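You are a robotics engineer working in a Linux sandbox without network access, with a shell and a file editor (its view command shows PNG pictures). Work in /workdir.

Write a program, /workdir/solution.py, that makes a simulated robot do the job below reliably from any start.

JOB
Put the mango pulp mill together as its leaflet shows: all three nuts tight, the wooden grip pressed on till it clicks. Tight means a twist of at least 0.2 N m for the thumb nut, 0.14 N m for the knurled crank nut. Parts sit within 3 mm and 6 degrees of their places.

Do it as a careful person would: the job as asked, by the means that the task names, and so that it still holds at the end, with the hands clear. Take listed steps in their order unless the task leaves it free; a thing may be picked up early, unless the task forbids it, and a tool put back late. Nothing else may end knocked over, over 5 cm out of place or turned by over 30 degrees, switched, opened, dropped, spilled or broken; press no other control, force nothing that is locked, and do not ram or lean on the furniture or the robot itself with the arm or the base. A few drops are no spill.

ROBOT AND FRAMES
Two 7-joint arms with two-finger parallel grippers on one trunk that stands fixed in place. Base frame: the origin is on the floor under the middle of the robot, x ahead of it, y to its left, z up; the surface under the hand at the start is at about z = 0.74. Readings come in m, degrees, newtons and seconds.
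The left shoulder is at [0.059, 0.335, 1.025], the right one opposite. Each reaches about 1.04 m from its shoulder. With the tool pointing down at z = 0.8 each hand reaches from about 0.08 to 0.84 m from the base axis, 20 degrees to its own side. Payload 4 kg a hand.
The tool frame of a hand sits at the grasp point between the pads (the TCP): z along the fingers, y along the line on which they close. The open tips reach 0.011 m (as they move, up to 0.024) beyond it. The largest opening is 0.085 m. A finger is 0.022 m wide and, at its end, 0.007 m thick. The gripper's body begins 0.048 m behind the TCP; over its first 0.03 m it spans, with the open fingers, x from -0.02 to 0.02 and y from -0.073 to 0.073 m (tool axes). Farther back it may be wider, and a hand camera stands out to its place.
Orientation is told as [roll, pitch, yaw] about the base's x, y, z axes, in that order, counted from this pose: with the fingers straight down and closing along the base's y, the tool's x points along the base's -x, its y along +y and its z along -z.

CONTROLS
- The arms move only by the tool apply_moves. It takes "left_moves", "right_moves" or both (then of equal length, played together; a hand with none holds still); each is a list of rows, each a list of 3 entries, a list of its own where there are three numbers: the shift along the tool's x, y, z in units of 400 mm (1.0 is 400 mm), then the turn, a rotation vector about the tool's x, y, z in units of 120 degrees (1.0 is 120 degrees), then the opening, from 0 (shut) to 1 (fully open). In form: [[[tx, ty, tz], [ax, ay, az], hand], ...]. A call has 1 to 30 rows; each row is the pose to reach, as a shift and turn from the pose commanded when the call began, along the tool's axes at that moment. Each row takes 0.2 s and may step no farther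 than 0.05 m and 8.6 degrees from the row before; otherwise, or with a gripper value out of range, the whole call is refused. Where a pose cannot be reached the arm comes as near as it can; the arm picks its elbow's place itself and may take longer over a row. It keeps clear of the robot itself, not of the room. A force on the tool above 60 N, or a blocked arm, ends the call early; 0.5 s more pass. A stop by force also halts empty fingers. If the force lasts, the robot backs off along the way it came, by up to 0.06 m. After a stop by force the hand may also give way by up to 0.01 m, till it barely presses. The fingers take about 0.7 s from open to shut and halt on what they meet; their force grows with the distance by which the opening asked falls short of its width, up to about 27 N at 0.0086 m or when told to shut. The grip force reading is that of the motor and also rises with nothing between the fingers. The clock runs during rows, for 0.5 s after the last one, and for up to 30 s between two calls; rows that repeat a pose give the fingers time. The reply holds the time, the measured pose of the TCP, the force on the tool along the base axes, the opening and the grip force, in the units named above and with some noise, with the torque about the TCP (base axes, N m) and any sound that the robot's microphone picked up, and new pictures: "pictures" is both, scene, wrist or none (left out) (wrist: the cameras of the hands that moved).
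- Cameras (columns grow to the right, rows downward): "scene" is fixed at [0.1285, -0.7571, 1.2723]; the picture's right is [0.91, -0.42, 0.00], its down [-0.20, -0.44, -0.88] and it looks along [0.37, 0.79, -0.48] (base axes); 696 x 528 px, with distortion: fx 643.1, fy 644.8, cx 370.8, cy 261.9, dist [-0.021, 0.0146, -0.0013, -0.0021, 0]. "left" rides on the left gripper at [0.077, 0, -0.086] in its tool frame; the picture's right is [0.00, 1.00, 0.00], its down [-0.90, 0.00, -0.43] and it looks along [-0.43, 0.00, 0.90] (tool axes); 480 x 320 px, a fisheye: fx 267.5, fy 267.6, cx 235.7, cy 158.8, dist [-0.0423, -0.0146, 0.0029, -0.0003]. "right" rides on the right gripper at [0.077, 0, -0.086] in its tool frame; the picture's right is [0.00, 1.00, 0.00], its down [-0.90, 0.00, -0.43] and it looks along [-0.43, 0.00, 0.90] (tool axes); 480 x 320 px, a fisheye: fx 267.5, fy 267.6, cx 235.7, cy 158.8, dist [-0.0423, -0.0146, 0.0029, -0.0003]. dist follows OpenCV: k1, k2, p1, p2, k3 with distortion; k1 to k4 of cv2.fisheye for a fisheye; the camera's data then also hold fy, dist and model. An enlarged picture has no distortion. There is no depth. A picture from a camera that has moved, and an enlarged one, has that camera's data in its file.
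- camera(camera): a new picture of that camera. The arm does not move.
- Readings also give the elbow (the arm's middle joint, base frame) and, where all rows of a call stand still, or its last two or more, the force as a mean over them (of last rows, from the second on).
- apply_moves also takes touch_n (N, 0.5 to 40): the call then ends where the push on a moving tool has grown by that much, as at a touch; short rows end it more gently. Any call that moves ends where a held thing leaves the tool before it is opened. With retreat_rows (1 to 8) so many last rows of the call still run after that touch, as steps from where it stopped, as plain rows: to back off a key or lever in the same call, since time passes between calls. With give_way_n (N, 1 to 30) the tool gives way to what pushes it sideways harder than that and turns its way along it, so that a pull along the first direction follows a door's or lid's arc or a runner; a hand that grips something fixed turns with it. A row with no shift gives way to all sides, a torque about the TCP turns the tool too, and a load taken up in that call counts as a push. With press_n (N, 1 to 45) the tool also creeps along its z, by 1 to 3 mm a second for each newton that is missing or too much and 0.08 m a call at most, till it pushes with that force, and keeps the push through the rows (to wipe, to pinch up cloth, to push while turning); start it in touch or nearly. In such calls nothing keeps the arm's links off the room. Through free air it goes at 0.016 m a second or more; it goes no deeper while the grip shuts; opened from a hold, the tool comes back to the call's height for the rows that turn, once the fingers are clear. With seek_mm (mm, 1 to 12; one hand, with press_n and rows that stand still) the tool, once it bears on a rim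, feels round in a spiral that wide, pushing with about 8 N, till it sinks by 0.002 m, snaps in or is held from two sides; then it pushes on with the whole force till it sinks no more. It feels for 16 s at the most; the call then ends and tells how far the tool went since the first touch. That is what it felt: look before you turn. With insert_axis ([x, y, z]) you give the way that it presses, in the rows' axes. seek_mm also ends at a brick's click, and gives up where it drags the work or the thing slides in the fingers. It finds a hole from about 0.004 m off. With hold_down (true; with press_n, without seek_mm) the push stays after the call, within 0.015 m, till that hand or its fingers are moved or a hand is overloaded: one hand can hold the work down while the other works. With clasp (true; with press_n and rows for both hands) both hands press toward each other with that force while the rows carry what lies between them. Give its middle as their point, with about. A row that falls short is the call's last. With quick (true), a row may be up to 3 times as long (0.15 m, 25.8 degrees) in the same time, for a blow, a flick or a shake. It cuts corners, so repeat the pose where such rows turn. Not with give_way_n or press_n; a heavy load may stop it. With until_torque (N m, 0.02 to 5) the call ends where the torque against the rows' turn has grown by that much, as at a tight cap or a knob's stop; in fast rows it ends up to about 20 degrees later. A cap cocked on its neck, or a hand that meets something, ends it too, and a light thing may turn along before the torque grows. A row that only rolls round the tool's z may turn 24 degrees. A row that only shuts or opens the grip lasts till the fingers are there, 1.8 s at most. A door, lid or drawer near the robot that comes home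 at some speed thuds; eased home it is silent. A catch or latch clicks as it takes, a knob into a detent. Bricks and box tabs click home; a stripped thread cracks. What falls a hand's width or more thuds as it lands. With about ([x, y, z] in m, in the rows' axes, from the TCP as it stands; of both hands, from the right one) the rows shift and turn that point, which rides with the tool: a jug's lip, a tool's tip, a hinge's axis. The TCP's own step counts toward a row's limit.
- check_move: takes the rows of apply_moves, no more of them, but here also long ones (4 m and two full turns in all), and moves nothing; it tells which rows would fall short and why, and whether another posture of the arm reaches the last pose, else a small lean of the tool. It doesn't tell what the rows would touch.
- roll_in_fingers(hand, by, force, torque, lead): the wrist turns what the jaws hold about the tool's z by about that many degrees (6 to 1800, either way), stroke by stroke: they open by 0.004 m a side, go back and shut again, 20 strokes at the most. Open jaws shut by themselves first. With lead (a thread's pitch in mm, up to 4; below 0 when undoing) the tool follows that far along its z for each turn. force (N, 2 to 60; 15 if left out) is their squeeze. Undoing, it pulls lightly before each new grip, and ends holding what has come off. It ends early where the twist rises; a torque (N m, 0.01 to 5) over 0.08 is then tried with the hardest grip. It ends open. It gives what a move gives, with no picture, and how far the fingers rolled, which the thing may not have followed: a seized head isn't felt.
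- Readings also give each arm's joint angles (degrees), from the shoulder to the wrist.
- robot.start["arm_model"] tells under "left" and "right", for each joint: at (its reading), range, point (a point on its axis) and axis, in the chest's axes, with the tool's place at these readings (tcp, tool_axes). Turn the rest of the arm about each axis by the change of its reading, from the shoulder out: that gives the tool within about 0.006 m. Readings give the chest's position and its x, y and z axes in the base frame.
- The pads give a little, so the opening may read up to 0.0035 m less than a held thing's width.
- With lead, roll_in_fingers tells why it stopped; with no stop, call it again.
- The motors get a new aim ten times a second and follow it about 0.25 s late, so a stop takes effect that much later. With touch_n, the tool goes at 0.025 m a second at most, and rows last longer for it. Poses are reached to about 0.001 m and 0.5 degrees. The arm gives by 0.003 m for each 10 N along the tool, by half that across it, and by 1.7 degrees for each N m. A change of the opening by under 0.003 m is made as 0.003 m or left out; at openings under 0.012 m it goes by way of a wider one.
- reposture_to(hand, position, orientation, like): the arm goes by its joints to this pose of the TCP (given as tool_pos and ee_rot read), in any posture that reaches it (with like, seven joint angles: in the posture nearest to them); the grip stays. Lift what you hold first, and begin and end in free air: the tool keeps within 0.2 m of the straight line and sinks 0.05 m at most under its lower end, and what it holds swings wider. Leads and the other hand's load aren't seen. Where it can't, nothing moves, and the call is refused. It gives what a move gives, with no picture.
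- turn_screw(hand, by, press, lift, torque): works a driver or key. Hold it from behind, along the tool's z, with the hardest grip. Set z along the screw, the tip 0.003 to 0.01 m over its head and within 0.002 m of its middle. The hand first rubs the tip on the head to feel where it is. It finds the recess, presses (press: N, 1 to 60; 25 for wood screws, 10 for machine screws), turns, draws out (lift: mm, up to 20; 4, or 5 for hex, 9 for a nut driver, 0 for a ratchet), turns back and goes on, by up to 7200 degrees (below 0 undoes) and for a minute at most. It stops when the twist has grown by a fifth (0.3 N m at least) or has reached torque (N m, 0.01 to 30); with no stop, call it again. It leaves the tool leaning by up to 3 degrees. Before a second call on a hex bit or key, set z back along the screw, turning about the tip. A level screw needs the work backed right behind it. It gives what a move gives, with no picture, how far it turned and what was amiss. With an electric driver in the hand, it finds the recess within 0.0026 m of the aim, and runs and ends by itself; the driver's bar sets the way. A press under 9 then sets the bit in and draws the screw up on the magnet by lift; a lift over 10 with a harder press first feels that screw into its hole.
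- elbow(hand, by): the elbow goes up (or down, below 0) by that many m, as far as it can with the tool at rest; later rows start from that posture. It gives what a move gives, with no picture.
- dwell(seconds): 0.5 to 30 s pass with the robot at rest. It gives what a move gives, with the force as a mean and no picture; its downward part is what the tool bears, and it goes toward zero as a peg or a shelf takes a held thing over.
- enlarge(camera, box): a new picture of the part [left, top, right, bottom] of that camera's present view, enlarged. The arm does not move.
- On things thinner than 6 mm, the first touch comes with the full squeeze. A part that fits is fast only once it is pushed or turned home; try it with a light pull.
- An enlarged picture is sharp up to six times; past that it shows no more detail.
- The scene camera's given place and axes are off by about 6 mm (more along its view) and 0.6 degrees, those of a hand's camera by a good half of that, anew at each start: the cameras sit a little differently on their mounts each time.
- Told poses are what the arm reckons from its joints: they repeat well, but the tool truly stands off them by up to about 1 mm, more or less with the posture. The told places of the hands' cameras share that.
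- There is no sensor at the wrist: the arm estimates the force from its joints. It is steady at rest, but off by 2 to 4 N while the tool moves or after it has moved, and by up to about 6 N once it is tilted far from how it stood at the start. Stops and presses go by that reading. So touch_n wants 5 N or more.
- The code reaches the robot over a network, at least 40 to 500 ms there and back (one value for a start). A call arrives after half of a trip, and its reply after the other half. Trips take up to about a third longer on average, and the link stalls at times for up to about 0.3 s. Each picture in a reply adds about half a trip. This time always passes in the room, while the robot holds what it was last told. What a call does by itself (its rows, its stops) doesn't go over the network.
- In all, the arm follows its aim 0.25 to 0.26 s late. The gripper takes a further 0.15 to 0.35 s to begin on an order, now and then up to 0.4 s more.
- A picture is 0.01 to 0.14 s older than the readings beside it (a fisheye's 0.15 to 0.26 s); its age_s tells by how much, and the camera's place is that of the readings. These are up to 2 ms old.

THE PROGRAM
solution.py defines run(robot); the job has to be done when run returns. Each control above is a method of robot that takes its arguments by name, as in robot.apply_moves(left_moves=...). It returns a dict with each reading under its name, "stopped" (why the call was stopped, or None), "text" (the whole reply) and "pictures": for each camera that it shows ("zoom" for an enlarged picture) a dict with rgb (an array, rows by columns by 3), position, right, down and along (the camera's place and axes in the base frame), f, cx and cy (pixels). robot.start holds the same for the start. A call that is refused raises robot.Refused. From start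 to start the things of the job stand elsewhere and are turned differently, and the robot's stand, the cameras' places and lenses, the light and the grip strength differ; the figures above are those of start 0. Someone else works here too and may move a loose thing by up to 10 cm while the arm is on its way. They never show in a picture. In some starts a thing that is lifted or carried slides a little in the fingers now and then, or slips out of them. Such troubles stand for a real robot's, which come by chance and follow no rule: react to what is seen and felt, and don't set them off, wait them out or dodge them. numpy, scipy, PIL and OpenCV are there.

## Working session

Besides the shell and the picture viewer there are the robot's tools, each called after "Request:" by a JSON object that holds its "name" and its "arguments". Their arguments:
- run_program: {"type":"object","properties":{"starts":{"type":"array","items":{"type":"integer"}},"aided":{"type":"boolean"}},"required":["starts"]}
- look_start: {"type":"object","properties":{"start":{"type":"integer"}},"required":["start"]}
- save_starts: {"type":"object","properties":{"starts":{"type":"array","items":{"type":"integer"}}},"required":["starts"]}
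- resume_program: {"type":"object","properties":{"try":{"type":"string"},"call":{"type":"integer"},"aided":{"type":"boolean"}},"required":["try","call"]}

Start 0 reads:
clock: 0.0
left_tool_pos: [0.5097, 0.1873, 1.0238]
left_ee_rot: [0.0, 0.0, 0.0]
left_contact_force: [0.0, 0.0, 0.0]
left_moment: [0.0, 0.0, 0.0]
left_opening: 0.0851
left_grip_force: 0.1
left_joint angles: [-6.1, 28.2, -38.1, 79.9, 17.3, 77.8, 147.7]
left_elbow: [0.2529, 0.3569, 1.3979]
right_tool_pos: [0.4065, -0.2152, 1.0925]
right_ee_rot: [-0.1, -0.1, 0.0]
right_contact_force: [0.0, 0.0, 0.0]
right_moment: [0.0, 0.0, 0.0]
right_opening: 0.0851
right_grip_force: 0.1
right_joint angles: [-35.4, 20.0, -74.1, 88.6, 19.3, 85.9, 140.8]
right_elbow: [0.1671, -0.418, 1.422]
chest position: [0.0, -0.0002, 1.025]
chest axes: [[1.0, 0.0004, 0.0], [-0.0004, 1.0, 0.0], [0.0, 0.0, 1.0]]
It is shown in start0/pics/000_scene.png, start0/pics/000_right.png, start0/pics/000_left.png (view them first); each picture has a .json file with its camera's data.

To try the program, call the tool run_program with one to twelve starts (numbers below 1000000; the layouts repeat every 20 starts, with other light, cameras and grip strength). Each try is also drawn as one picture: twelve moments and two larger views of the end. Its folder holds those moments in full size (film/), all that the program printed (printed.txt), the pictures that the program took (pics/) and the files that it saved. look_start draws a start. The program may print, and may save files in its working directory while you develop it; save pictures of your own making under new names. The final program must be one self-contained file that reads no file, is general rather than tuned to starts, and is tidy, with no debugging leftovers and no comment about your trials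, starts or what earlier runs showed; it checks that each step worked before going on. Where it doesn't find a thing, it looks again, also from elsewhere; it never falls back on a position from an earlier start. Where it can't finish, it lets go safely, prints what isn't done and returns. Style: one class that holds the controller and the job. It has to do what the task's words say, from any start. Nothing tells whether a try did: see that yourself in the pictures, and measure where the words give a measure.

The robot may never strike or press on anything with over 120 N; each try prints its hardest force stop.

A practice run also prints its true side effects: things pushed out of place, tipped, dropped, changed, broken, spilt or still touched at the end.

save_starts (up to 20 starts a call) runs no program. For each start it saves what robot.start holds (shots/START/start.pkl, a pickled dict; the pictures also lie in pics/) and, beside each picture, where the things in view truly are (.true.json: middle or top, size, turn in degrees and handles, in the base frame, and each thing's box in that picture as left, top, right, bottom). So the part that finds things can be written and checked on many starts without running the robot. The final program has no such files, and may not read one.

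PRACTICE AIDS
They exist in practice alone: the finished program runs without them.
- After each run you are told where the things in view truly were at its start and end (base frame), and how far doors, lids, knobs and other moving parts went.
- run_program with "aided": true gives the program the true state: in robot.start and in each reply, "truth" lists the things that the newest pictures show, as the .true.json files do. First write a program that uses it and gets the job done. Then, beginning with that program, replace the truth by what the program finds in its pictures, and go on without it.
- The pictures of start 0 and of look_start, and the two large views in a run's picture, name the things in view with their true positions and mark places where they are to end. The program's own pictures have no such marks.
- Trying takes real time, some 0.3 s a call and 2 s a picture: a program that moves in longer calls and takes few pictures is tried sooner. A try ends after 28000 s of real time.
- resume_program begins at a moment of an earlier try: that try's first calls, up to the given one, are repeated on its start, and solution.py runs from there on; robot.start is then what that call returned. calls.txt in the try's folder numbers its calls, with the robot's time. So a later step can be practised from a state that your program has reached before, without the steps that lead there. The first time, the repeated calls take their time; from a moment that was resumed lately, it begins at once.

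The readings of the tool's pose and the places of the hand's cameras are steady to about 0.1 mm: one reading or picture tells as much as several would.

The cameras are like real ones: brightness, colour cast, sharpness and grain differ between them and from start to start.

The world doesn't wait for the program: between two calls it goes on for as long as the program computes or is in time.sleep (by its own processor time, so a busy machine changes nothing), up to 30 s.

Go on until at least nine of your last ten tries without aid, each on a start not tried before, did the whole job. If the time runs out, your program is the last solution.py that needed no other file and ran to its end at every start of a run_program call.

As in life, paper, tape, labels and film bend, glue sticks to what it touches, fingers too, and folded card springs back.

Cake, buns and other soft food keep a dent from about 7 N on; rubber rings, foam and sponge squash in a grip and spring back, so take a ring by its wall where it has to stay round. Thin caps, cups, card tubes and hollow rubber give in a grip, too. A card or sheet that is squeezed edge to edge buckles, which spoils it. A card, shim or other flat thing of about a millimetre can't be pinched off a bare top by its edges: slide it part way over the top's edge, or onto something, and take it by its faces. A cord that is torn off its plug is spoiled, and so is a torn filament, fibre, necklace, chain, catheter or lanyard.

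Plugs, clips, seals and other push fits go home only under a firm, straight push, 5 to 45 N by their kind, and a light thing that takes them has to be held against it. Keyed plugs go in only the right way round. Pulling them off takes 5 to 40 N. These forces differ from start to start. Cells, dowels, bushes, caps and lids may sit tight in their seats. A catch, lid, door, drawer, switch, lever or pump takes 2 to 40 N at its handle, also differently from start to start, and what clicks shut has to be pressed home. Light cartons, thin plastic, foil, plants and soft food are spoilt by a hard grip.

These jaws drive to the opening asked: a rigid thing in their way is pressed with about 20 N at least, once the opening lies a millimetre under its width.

```bash
cd /workdir; ls -laR . | head -50; cat start0/pics/*.json; nproc; free -g
```

```text
.:
total 16
drwxr-xr-x  4 agent agent 4096 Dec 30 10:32 .
drwxr-xr-x 22 root  root  4096 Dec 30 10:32 ..
drwxr-xr-x  2 agent agent 4096 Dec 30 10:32 pics
drwxr-xr-x  3 agent agent 4096 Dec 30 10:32 start0

./pics:
total 8
drwxr-xr-x 2 agent agent 4096 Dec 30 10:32 .
drwxr-xr-x 4 agent agent 4096 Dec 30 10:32 ..

./start0:
total 12
drwxr-xr-x 3 agent agent 4096 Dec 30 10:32 .
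drwxr-xr-x 4 agent agent 4096 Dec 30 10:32 ..
drwxr-xr-x 2 agent agent 4096 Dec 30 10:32 pics

./start0/pics:
total 1032
drwxr-xr-x 2 agent agent   4096 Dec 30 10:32 .
drwxr-xr-x 3 agent agent   4096 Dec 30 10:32 ..
-rw-r--r-- 1 agent agent    269 Jan  1  1970 000_left.json
-rw-r--r-- 1 agent agent 224914 Jan  1  1970 000_left.png
-rw-r--r-- 1 agent agent    271 Jan  1  1970 000_right.json
-rw-r--r-- 1 agent agent 227379 Jan  1  1970 000_right.png
-rw-r--r-- 1 agent agent    278 Jan  1  1970 000_scene.json
-rw-r--r-- 1 agent agent 578770 Jan  1  1970 000_scene.png
{"position": [0.4334, 0.1874, 1.1093], "right": [-0.0013, 1.0, 0.0002], "down": [0.9028, 0.0011, 0.43], "along": [0.43, 0.0008, -0.9028], "f": 267.5, "cx": 235.7, "cy": 158.8, "fy": 267.6, "dist": [-0.0423, -0.0146, 0.0029, -0.0003], "model": "fisheye", "age_s": 0.163}{"position": [0.3293, -0.2153, 1.1798], "right": [-0.0012, 1.0, -0.0005], "down": [0.902, 0.0013, 0.4316], "along": [0.4316, -0.0, -0.902], "f": 267.5, "cx": 235.7, "cy": 158.8, "fy": 267.6, "dist": [-0.0423, -0.0146, 0.0029, -0.0003], "model": "fisheye", "age_s": 0.161}{"position": [0.1285, -0.7571, 1.2723], "right": [0.9064, -0.4225, 0.0], "down": [-0.2034, -0.4364, -0.8765], "along": [0.3703, 0.7944, -0.4815], "f": 643.1, "cx": 370.8, "cy": 261.9, "fy": 644.8, "dist": [-0.021, 0.0146, -0.0013, -0.0021, 0], "model": "radial", "age_s": 0.032}2
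               total        used        free      shared  buff/cache   available
Mem:               3           0           3           0           0           3
Swap:              0           0           0
```

View /workdir/start0/pics/000_scene.png

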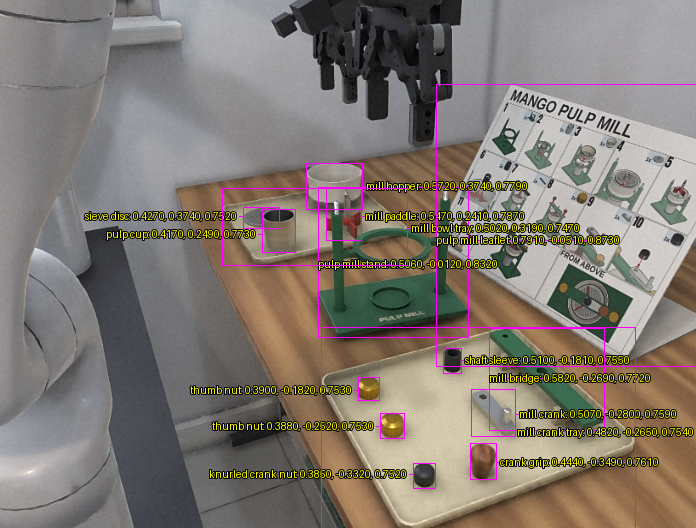

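View /workdir/start0/pics/000_right.png

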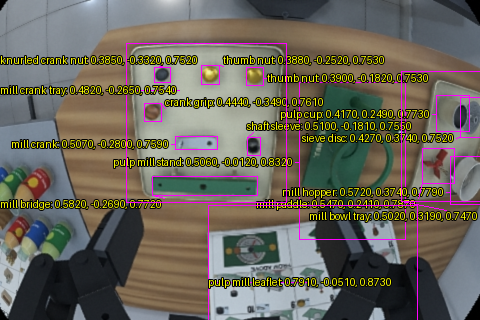

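View /workdir/start0/pics/000_left.png

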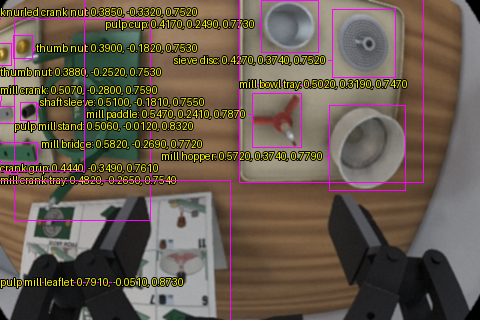

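Request:
{"name": "save_starts", "arguments": {"starts": [0,1,2,3,4,5,6,7,8,9,10,11,12,13,14,15,16,17,18,19]}}

```text
shots/0: start.pkl, pics/000_scene.true.json, pics/000_right.true.json, pics/000_left.true.json
shots/1: start.pkl, pics/000_scene.true.json, pics/000_right.true.json, pics/000_left.true.json
shots/2: start.pkl, pics/000_scene.true.json, pics/000_right.true.json, pics/000_left.true.json
shots/3: start.pkl, pics/000_scene.true.json, pics/000_right.true.json, pics/000_left.true.json
shots/4: start.pkl, pics/000_scene.true.json, pics/000_right.true.json, pics/000_left.true.json
shots/5: start.pkl, pics/000_scene.true.json, pics/000_right.true.json, pics/000_left.true.json
shots/6: start.pkl, pics/000_scene.true.json, pics/000_right.true.json, pics/000_left.true.json
shots/7: start.pkl, pics/000_scene.true.json, pics/000_right.true.json, pics/000_left.true.json
shots/8: start.pkl, pics/000_scene.true.json, pics/000_right.true.json, pics/000_left.true.json
shots/9: start.pkl, pics/000_scene.true.json, pics/000_right.true.json, pics/000_left.true.json
shots/10: start.pkl, pics/000_scene.true.json, pics/000_right.true.json, pics/000_left.true.json
shots/11: start.pkl, pics/000_scene.true.json, pics/000_right.true.json, pics/000_left.true.json
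shots/12: start.pkl, pics/000_scene.true.json, pics/000_right.true.json, pics/000_left.true.json
shots/13: start.pkl, pics/000_scene.true.json, pics/000_right.true.json, pics/000_left.true.json
shots/14: start.pkl, pics/000_scene.true.json, pics/000_right.true.json, pics/000_left.true.json
shots/15: start.pkl, pics/000_scene.true.json, pics/000_right.true.json, pics/000_left.true.json
shots/16: start.pkl, pics/000_scene.true.json, pics/000_right.true.json, pics/000_left.true.json
shots/17: start.pkl, pics/000_scene.true.json, pics/000_right.true.json, pics/000_left.true.json
shots/18: start.pkl, pics/000_scene.true.json, pics/000_right.true.json, pics/000_left.true.json
shots/19: start.pkl, pics/000_scene.true.json, pics/000_right.true.json, pics/000_left.true.json
```

```bash
cd /workdir; cat > solution.py <<'E'
import pickle
from PIL import Image
def run(robot):
    print({k:v for k,v in robot.start.items() if k not in('pictures',)})
    for i,b in enumerate([[440,80,696,370],[490,90,600,190],[580,110,696,220],[460,160,570,260],[540,180,660,280],[600,200,696,300],[540,240,650,345]]):
        r=robot.enlarge(camera='scene',box=b)
        print(r['text'])
        Image.fromarray(r['pictures']['zoom']['rgb']).save(f'leaf{i}.png')
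E
```

```text
(no output)
```

Request:
{"name": "run_program", "arguments": {"starts": [0], "aided": true}}

```text
start 0: the program ran to its end; ended at 4 s after 7 calls; force stops 0; side effects: none; picture: runs/002_start0/film.png
truly, at the start (base frame, m): pulp mill stand middle [0.506, -0.012, 0.832], turned -7.0 degrees; pulp cup middle [0.417, 0.249, 0.773], turned -90.0 degrees; mill hopper middle [0.572, 0.374, 0.779], turned -90.0 degrees; sieve disc middle [0.427, 0.374, 0.752], turned -90.0 degrees; mill paddle middle [0.547, 0.241, 0.787], turned -90.0 degrees; shaft sleeve middle [0.51, -0.181, 0.755], turned -92.0 degrees; mill bridge middle [0.582, -0.269, 0.772], turned -92.0 degrees; mill crank middle [0.507, -0.28, 0.759], turned -92.0 degrees; thumb nut middle [0.39, -0.182, 0.753], turned -92.0 degrees; thumb nut middle [0.388, -0.252, 0.753], turned -92.0 degrees; knurled crank nut middle [0.385, -0.332, 0.752], turned -92.0 degrees; crank grip middle [0.444, -0.349, 0.761], turned -92.0 degrees; mill bowl tray middle [0.502, 0.319, 0.747], turned -90.0 degrees; mill crank tray middle [0.482, -0.265, 0.754], turned -92.0 degrees; pulp mill leaflet middle [0.791, -0.051, 0.873], turned -83.0 degrees
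truly, at the end (base frame, m): pulp mill stand middle [0.506, -0.012, 0.832], turned -7.0 degrees; pulp cup middle [0.417, 0.249, 0.773], turned -90.0 degrees; mill hopper middle [0.572, 0.374, 0.779], turned -90.0 degrees; sieve disc middle [0.427, 0.374, 0.752], turned -90.0 degrees; mill paddle middle [0.547, 0.241, 0.787], turned -90.0 degrees; shaft sleeve middle [0.51, -0.181, 0.755], turned -92.0 degrees; mill bridge middle [0.582, -0.269, 0.772], turned -92.0 degrees; mill crank middle [0.507, -0.28, 0.759], turned -92.0 degrees; thumb nut middle [0.39, -0.182, 0.753], turned -92.0 degrees; thumb nut middle [0.388, -0.252, 0.753], turned -92.0 degrees; knurled crank nut middle [0.385, -0.332, 0.752], turned -92.0 degrees; crank grip middle [0.444, -0.349, 0.761], turned -92.0 degrees; mill bowl tray middle [0.502, 0.319, 0.747], turned -90.0 degrees; mill crank tray middle [0.482, -0.265, 0.754], turned -92.0 degrees; pulp mill leaflet middle [0.791, -0.051, 0.873], turned -83.0 degrees
.752], 'size': [0.022, 0.022, 0.017], 'yaw': -92.0, 'tilt': 0, 'foot_top_z': [0.744, 0.761]}, {'name': 'crank grip', 'centre': [0.444, -0.349, 0.761], 'size': [0.027, 0.027, 0.034], 'yaw': -92.0, 'tilt': 0, 'foot_top_z': [0.744, 0.778]}, {'name': 'mill bowl tray', 'centre': [0.502, 0.319, 0.747], 'size': [0.25, 0.29, 0.014], 'yaw': -90.0, 'tilt': 0, 'foot_top_z': [0.74, 0.754]}, {'name': 'mill crank tray', 'centre': [0.482, -0.265, 0.754], 'size': [0.25, 0.29, 0.028], 'yaw': -92.0, 'tilt': 0, 'foot_top_z': [0.74, 0.768]}, {'name': 'pulp mill leaflet', 'centre': [0.791, -0.051, 0.873], 'size': [0.42, 0.193, 0.265], 'yaw': -83.0, 'tilt': 0, 'foot_top_z': [0.74, 1.005]}], 'arm_model': {'left': {'at': [-6.09, 28.15, -38.12, 79.89, 17.34, 77.84, 147.68], 'range': [[-175.0, 175.0],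 [-126.0, 126.0], [-175.0, 175.0], [2.0, 145.0], [-175.0, 175.0], [-117.0, 117.0], [-175.0, 175.0]], 'point': [[0.06, 0.33, -0.1284], [0.0594, 0.3353, 0.0], [0.1575, 0.3522, 0.1855], [0.2533, 0.3574, 0.3728], [0.4225, 0.243, 0.3308], [0.5099, 0.1874, 0.3085], [0.5098, 0.1873, 0.141]], 'axis': [[0.0, 0.0, -1.0], [-0.106, 0.9944, 0.0], [0.4692, 0.05, 0.8817], [0.4577, 0.84, -0.2912], [0.8258, -0.523, -0.2107], [0.5351, 0.8448, 0.0001], [0.0, 0.0001, -1.0]], 'slides': [False, False, False, False, False, False, False], 'tcp': [0.5097, 0.1873, -0.001], 'tool_axes': [[-1.0, 0.0006, 0.0], [0.0006, 1.0, 0.0001], [0.0, 0.0001, -1.0]]}, 'right': {'at': [-35.35, 19.98, -74.06, 88.63, 19.34, 85.86, 140.8], 'range': [[-175.0, 175.0], [-126.0, 126.0], [-175.0, 175.0], [2.0, 145.0], [-175.0, 175.0], [-117.0, 117.0], [-175.0, 175.0]], 'point': [[0.06, -0.33, -0.1284], [0.0569, -0.3344, 0.0], [0.1118, -0.3812, 0.1977], [0.1668, -0.418, 0.3975], [0.3243, -0.282, 0.3847], [0.4061, -0.2151, 0.3772], [0.4063, -0.2151, 0.2097]], 'axis': [[0.0, 0.0, 1.0], [0.5786, 0.8156, 0.0], [-0.2788, 0.1977, -0.9398], [-0.5781, 0.7469, 0.3286], [-0.7733, -0.63, 0.0713], [-0.6317, 0.7752, -0.0019], [-0.0018, 0.0009, 1.0]], 'slides': [False, False, False, False, False, False, False], 'tcp': [0.4066, -0.2152, 0.0677], 'tool_axes': [[-1.0, 0.0004, -0.0018], [0.0004, 1.0, -0.0009], [0.0018, -0.0009, -1.0]]}}}
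1.80 times; it has an f, cx and cy of its own
5.23 times; it has an f, cx and cy of its own
4.74 times; it has an f, cx and cy of its own
5.23 times; it has an f, cx and cy of its own
5.22 times; it has an f, cx and cy of its own
5.22 times; it has an f, cx and cy of its own
4.97 times; it has an f, cx and cy of its own
```

```bash
cd /workdir; ls -R runs | head -40; cat runs/002_start0/printed.txt | head -c 6000; cat runs/002_start0/calls.txt; ls shots/0 shots/0/pics
```

```text
runs:
002_start0

runs/002_start0:
calls.txt
film
film.png
leaf0.png
leaf1.png
leaf2.png
leaf3.png
leaf4.png
leaf5.png
leaf6.png
pics
printed.txt
solution.py

runs/002_start0/film:
00_0s.png
01_0s.png
02_0s.png
03_0s.png
04_0s.png
05_0s.png
06_4s.png
07_4s.png
08_4s.png
09_4s.png
10_4s.png
11_4s.png

runs/002_start0/pics:
000_left.json
000_left.png
000_right.json
000_right.png
000_scene.json
000_scene.png
001_zoom.json
{'stopped': None, 'text': 'clock: 0.0\nleft_tool_pos: [0.5097, 0.1873, 1.0238]\nleft_ee_rot: [0.0, 0.0, 0.0]\nleft_contact_force: [0.0, 0.0, 0.0]\nleft_moment: [0.0, 0.0, 0.0]\nleft_opening: 0.0851\nleft_grip_force: 0.1\nleft_joint angles: [-6.1, 28.2, -38.1, 79.9, 17.3, 77.8, 147.7]\nleft_elbow: [0.2529, 0.3569, 1.3979]\nright_tool_pos: [0.4065, -0.2152, 1.0925]\nright_ee_rot: [-0.1, -0.1, 0.0]\nright_contact_force: [0.0, 0.0, 0.0]\nright_moment: [0.0, 0.0, 0.0]\nright_opening: 0.0851\nright_grip_force: 0.1\nright_joint angles: [-35.4, 20.0, -74.1, 88.6, 19.3, 85.9, 140.8]\nright_elbow: [0.1671, -0.418, 1.422]\nchest position: [0.0, -0.0002, 1.025]\nchest axes: [[1.0, 0.0004, 0.0], [-0.0004, 1.0, 0.0], [0.0, 0.0, 1.0]]', 'clock': 0.0, 'left_tool_pos': [0.5097, 0.1873, 1.0238], 'left_ee_rot': [0.0, 0.0, 0.0], 'left_contact_force': [0.0, 0.0, 0.0], 'left_moment': [0.0, 0.0, 0.0],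 'left_opening': 0.0851, 'left_grip_force': 0.1, 'left_joint angles': [-6.1, 28.2, -38.1, 79.9, 17.3, 77.8, 147.7], 'left_elbow': [0.2529, 0.3569, 1.3979], 'right_tool_pos': [0.4065, -0.2152, 1.0925], 'right_ee_rot': [-0.1, -0.1, 0.0], 'right_contact_force': [0.0, 0.0, 0.0], 'right_moment': [0.0, 0.0, 0.0], 'right_opening': 0.0851, 'right_grip_force': 0.1, 'right_joint angles': [-35.4, 20.0, -74.1, 88.6, 19.3, 85.9, 140.8], 'right_elbow': [0.1671, -0.418, 1.422], 'chest position': [0.0, -0.0002, 1.025], 'chest axes': [[1.0, 0.0004, 0.0], [-0.0004, 1.0, 0.0], [0.0, 0.0, 1.0]], 'truth': [{'name': 'pulp mill stand', 'centre': [0.506, -0.012, 0.832], 'size': [0.2, 0.12, 0.184], 'yaw': -7.0, 'tilt': 0, 'foot_top_z': [0.74, 0.924]}, {'name': 'pulp cup', 'centre': [0.417, 0.249, 0.773], 'size': [0.058, 0.058, 0.058], 'yaw': -90.0, 'tilt': 0, 'foot_top_z': [0.744, 0.802]}, {'name': 'mill hopper', 'centre': [0.572, 0.374, 0.779], 'size': [0.11, 0.11, 0.07], 'yaw': -90.0, 'tilt': 0, 'foot_top_z': [0.744, 0.814], 'handles': [[0.572, 0.321, 0.807]]}, {'name': 'sieve disc', 'centre': [0.427, 0.374, 0.752], 'size': [0.088, 0.088, 0.017], 'yaw': -90.0, 'tilt': 0, 'foot_top_z': [0.744, 0.761], 'handles': [[0.427, 0.374, 0.755]]}, {'name': 'mill paddle', 'centre': [0.547, 0.241, 0.787], 'size': [0.062, 0.071, 0.086], 'yaw': -90.0, 'tilt': 0, 'foot_top_z': [0.744, 0.83], 'handles': [[0.547, 0.251, 0.792]]}, {'name': 'shaft sleeve', 'centre': [0.51, -0.181, 0.755], 'size': [0.022, 0.022, 0.023], 'yaw': -92.0, 'tilt': 0, 'foot_top_z': [0.744, 0.767]}, {'name': 'mill bridge', 'centre': [0.582, -0.269, 0.772], 'size': [0.19, 0.028, 0.008], 'yaw': -92.0, 'tilt': 0, 'foot_top_z': [0.768, 0.776]}, {'name': 'mill crank', 'centre': [0.507, -0.28, 0.759], 'size': [0.069, 0.024, 0.03], 'yaw': -92.0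, 'tilt': 0, 'foot_top_z': [0.744, 0.774]}, {'name': 'thumb nut', 'centre': [0.39, -0.182, 0.753], 'size': [0.027, 0.027, 0.018], 'yaw': -92.0, 'tilt': 0, 'foot_top_z': [0.744, 0.762]}, {'name': 'thumb nut', 'centre': [0.388, -0.252, 0.753], 'size': [0.027, 0.027, 0.018], 'yaw': -92.0, 'tilt': 0, 'foot_top_z': [0.744, 0.762]}, {'name': 'knurled crank nut', 'centre': [0.385, -0.332, 0.752], 'size': [0.022, 0.022, 0.017], 'yaw': -92.0, 'tilt': 0, 'foot_top_z': [0.744, 0.761]}, {'name': 'crank grip', 'centre': [0.444, -0.349, 0.761], 'size': [0.027, 0.027, 0.034], 'yaw': -92.0, 'tilt': 0, 'foot_top_z': [0.744, 0.778]}, {'name': 'mill bowl tray', 'centre': [0.502, 0.319, 0.747], 'size': [0.25, 0.29, 0.014], 'yaw': -90.0, 'tilt': 0, 'foot_top_z': [0.74, 0.754]}, {'name': 'mill crank tray', 'centre': [0.482, -0.265, 0.754], 'size': [0.25, 0.29, 0.028], 'yaw': -92.0, 'tilt': 0, 'foot_top_z': [0.74, 0.768]}, {'name': 'pulp mill leaflet', 'centre': [0.791, -0.051, 0.873], 'size': [0.42, 0.193, 0.265], 'yaw': -83.0, 'tilt': 0, 'foot_top_z': [0.74, 1.005]}], 'arm_model': {'left': {'at': [-6.09, 28.15, -38.12, 79.89, 17.34, 77.84, 147.68], 'range': [[-175.0, 175.0], [-126.0, 126.0], [-175.0, 175.0], [2.0, 145.0], [-175.0, 175.0], [-117.0, 117.0], [-175.0, 175.0]], 'point': [[0.06, 0.33, -0.1284], [0.0594, 0.3353, 0.0], [0.1575, 0.3522, 0.1855], [0.2533, 0.3574, 0.3728], [0.4225, 0.243, 0.3308], [0.5099, 0.1874, 0.3085], [0.5098, 0.1873, 0.141]], 'axis': [[0.0, 0.0, -1.0], [-0.106, 0.9944, 0.0], [0.4692, 0.05, 0.8817], [0.4577, 0.84, -0.2912], [0.8258, -0.523, -0.2107], [0.5351, 0.8448, 0.0001], [0.0, 0.0001, -1.0]], 'slides': [False, False, False, False, False, False, False], 'tcp': [0.5097, 0.1873, -0.001], 'tool_axes': [[-1.0, 0.0006, 0.0], [0.0006, 1.0, 0.0001], [0.0, 0.0001, -1.0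]]}, 'right': {'at': [-35.35, 19.98, -74.06, 88.63, 19.34, 85.86, 140.8], 'range': [[-175.0, 175.0], [-126.0, 126.0], [-175.0, 175.0], [2.0, 145.0], [-175.0, 175.0], [-117.0, 117.0], [-175.0, 175.0]], 'point': [[0.06, -0.33, -0.1284], [0.0569, -0.3344, 0.0], [0.1118, -0.3812, 0.1977], [0.1668, -0.418, 0.3975], [0.3243, -0.282, 0.3847], [0.4061, -0.2151, 0.3772], [0.4063, -0.2151, 0.2097]], 'axis': [[0.0, 0.0, 1.0], [0.5786, 0.8156, 0.0], [-0.2788, 0.1977, -0.9398], [-0.5781, 0.7469, 0.3286], [-0.7733, -0.63, 0.0713], [-0.6317, 0.7752, -0.0019], [-0.0018, 0.0009, 1.0]], 'slides': [False, False, False, False, False, False, False], 'tcp': [0.4066, -0.2152, 0.0677], 'tool_axes': [[-1.0, 0.0004, -0.0018], [0.0004, 1.0, -0.0009], [0.0018, -0.0009, -1.0]]}}}
1.80 times; it has an f, cx and cy of its own
5.23 times; it has an f, cx and cy of its own
4.74 times; it has an f, cx and cy of its own
5.23 times; it has an f, cx and cy of its own
5.22 times; it has an f, cx and cy of its own
5.22 times; it has an f, cx and cy of its own
4.97 times; it has an f, cx and cy of its own
1 0.1 s enlarge
2 0.8 s enlarge
3 1.3 s enlarge
4 2.0 s enlarge
5 2.5 s enlarge
6 2.9 s enlarge
7 3.4 s enlarge
shots/0:
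pics
start.pkl

shots/0/pics:
000_left.json
000_left.png
000_left.true.json
000_right.json
000_right.png
000_right.true.json
000_scene.json
000_scene.png
000_scene.true.json
```

View /workdir/runs/002_start0/leaf0.png

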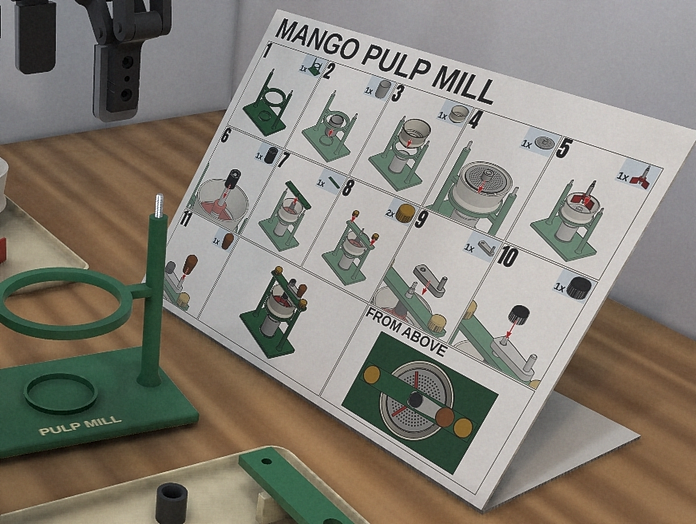

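View /workdir/runs/002_start0/leaf1.png

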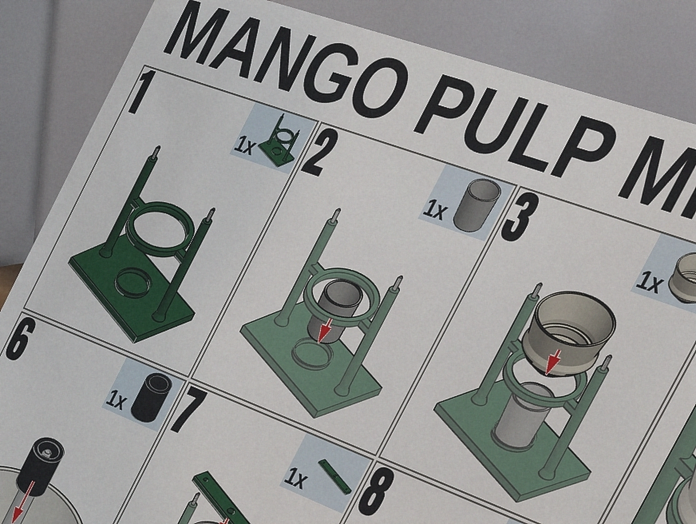

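View /workdir/runs/002_start0/film.png

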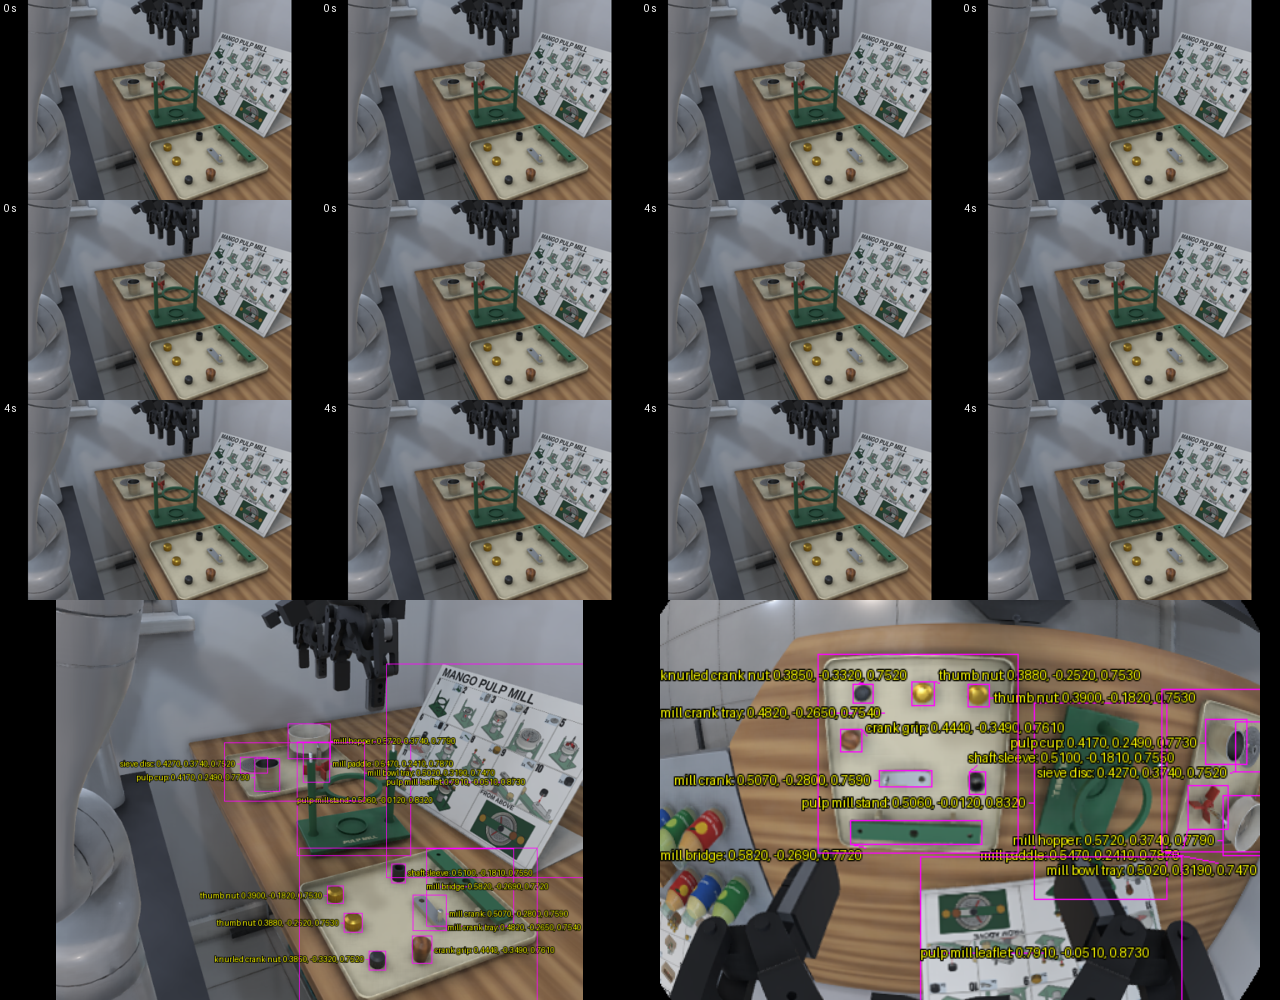

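```bash
cd /workdir; cat > mont.py <<'E'
import sys
from PIL import Image
def mont(files,out,cols,scale=1):
    ims=[Image.open(f).convert('RGB') if isinstance(f,str) else Image.fromarray(f) for f in files]
    ims=[i.resize((int(i.width*scale),int(i.height*scale)),Image.LANCZOS) for i in ims]
    w=max(i.width for i in ims);h=max(i.height for i in ims)
    rows=(len(ims)+cols-1)//cols
    M=Image.new('RGB',(w*cols,h*rows))
    for k,i in enumerate(ims): M.paste(i,((k%cols)*w,(k//cols)*h))
    M.save(out)
if __name__=='__main__':
    mont(sys.argv[4:],sys.argv[1],int(sys.argv[2]),float(sys.argv[3]))
E
mkdir -p v; python mont.py v/a.png 2 1 runs/002_start0/leaf{2,3,4,5}.png
python mont.py v/b.png 4 0.65 shots/{0,1,2,3,4,5,6,7,8,9,10,11}/pics/000_scene.png
python mont.py v/c.png 4 0.65 shots/{12,13,14,15,16,17,18,19}/pics/000_scene.png
python - <<'E'
import pickle,json
for s in range(20):
    d=pickle.load(open(f'shots/{s}/start.pkl','rb'))
    T={}
    for c in ('scene','left','right'):
        for t in json.load(open(f'shots/{s}/pics/000_{c}.true.json')):
            T[(t['name'],tuple(t['centre']))]=t
    print(s,d['left_tool_pos'],d['right_tool_pos'],d['left_ee_rot'],d['right_ee_rot'],d['chest position'],d['pictures']['scene']['position'])
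    for k,t in T.items(): print('   ',t['name'],t['centre'],t['size'],t['yaw']) if s<4 or t['name'] in('pulp mill stand','mill bowl tray','mill crank tray','pulp mill leaflet') else 0
E
```

```text
Traceback (most recent call last):
  File "<stdin>", line 7, in <module>
TypeError: string indices must be integers, not 'str'
```

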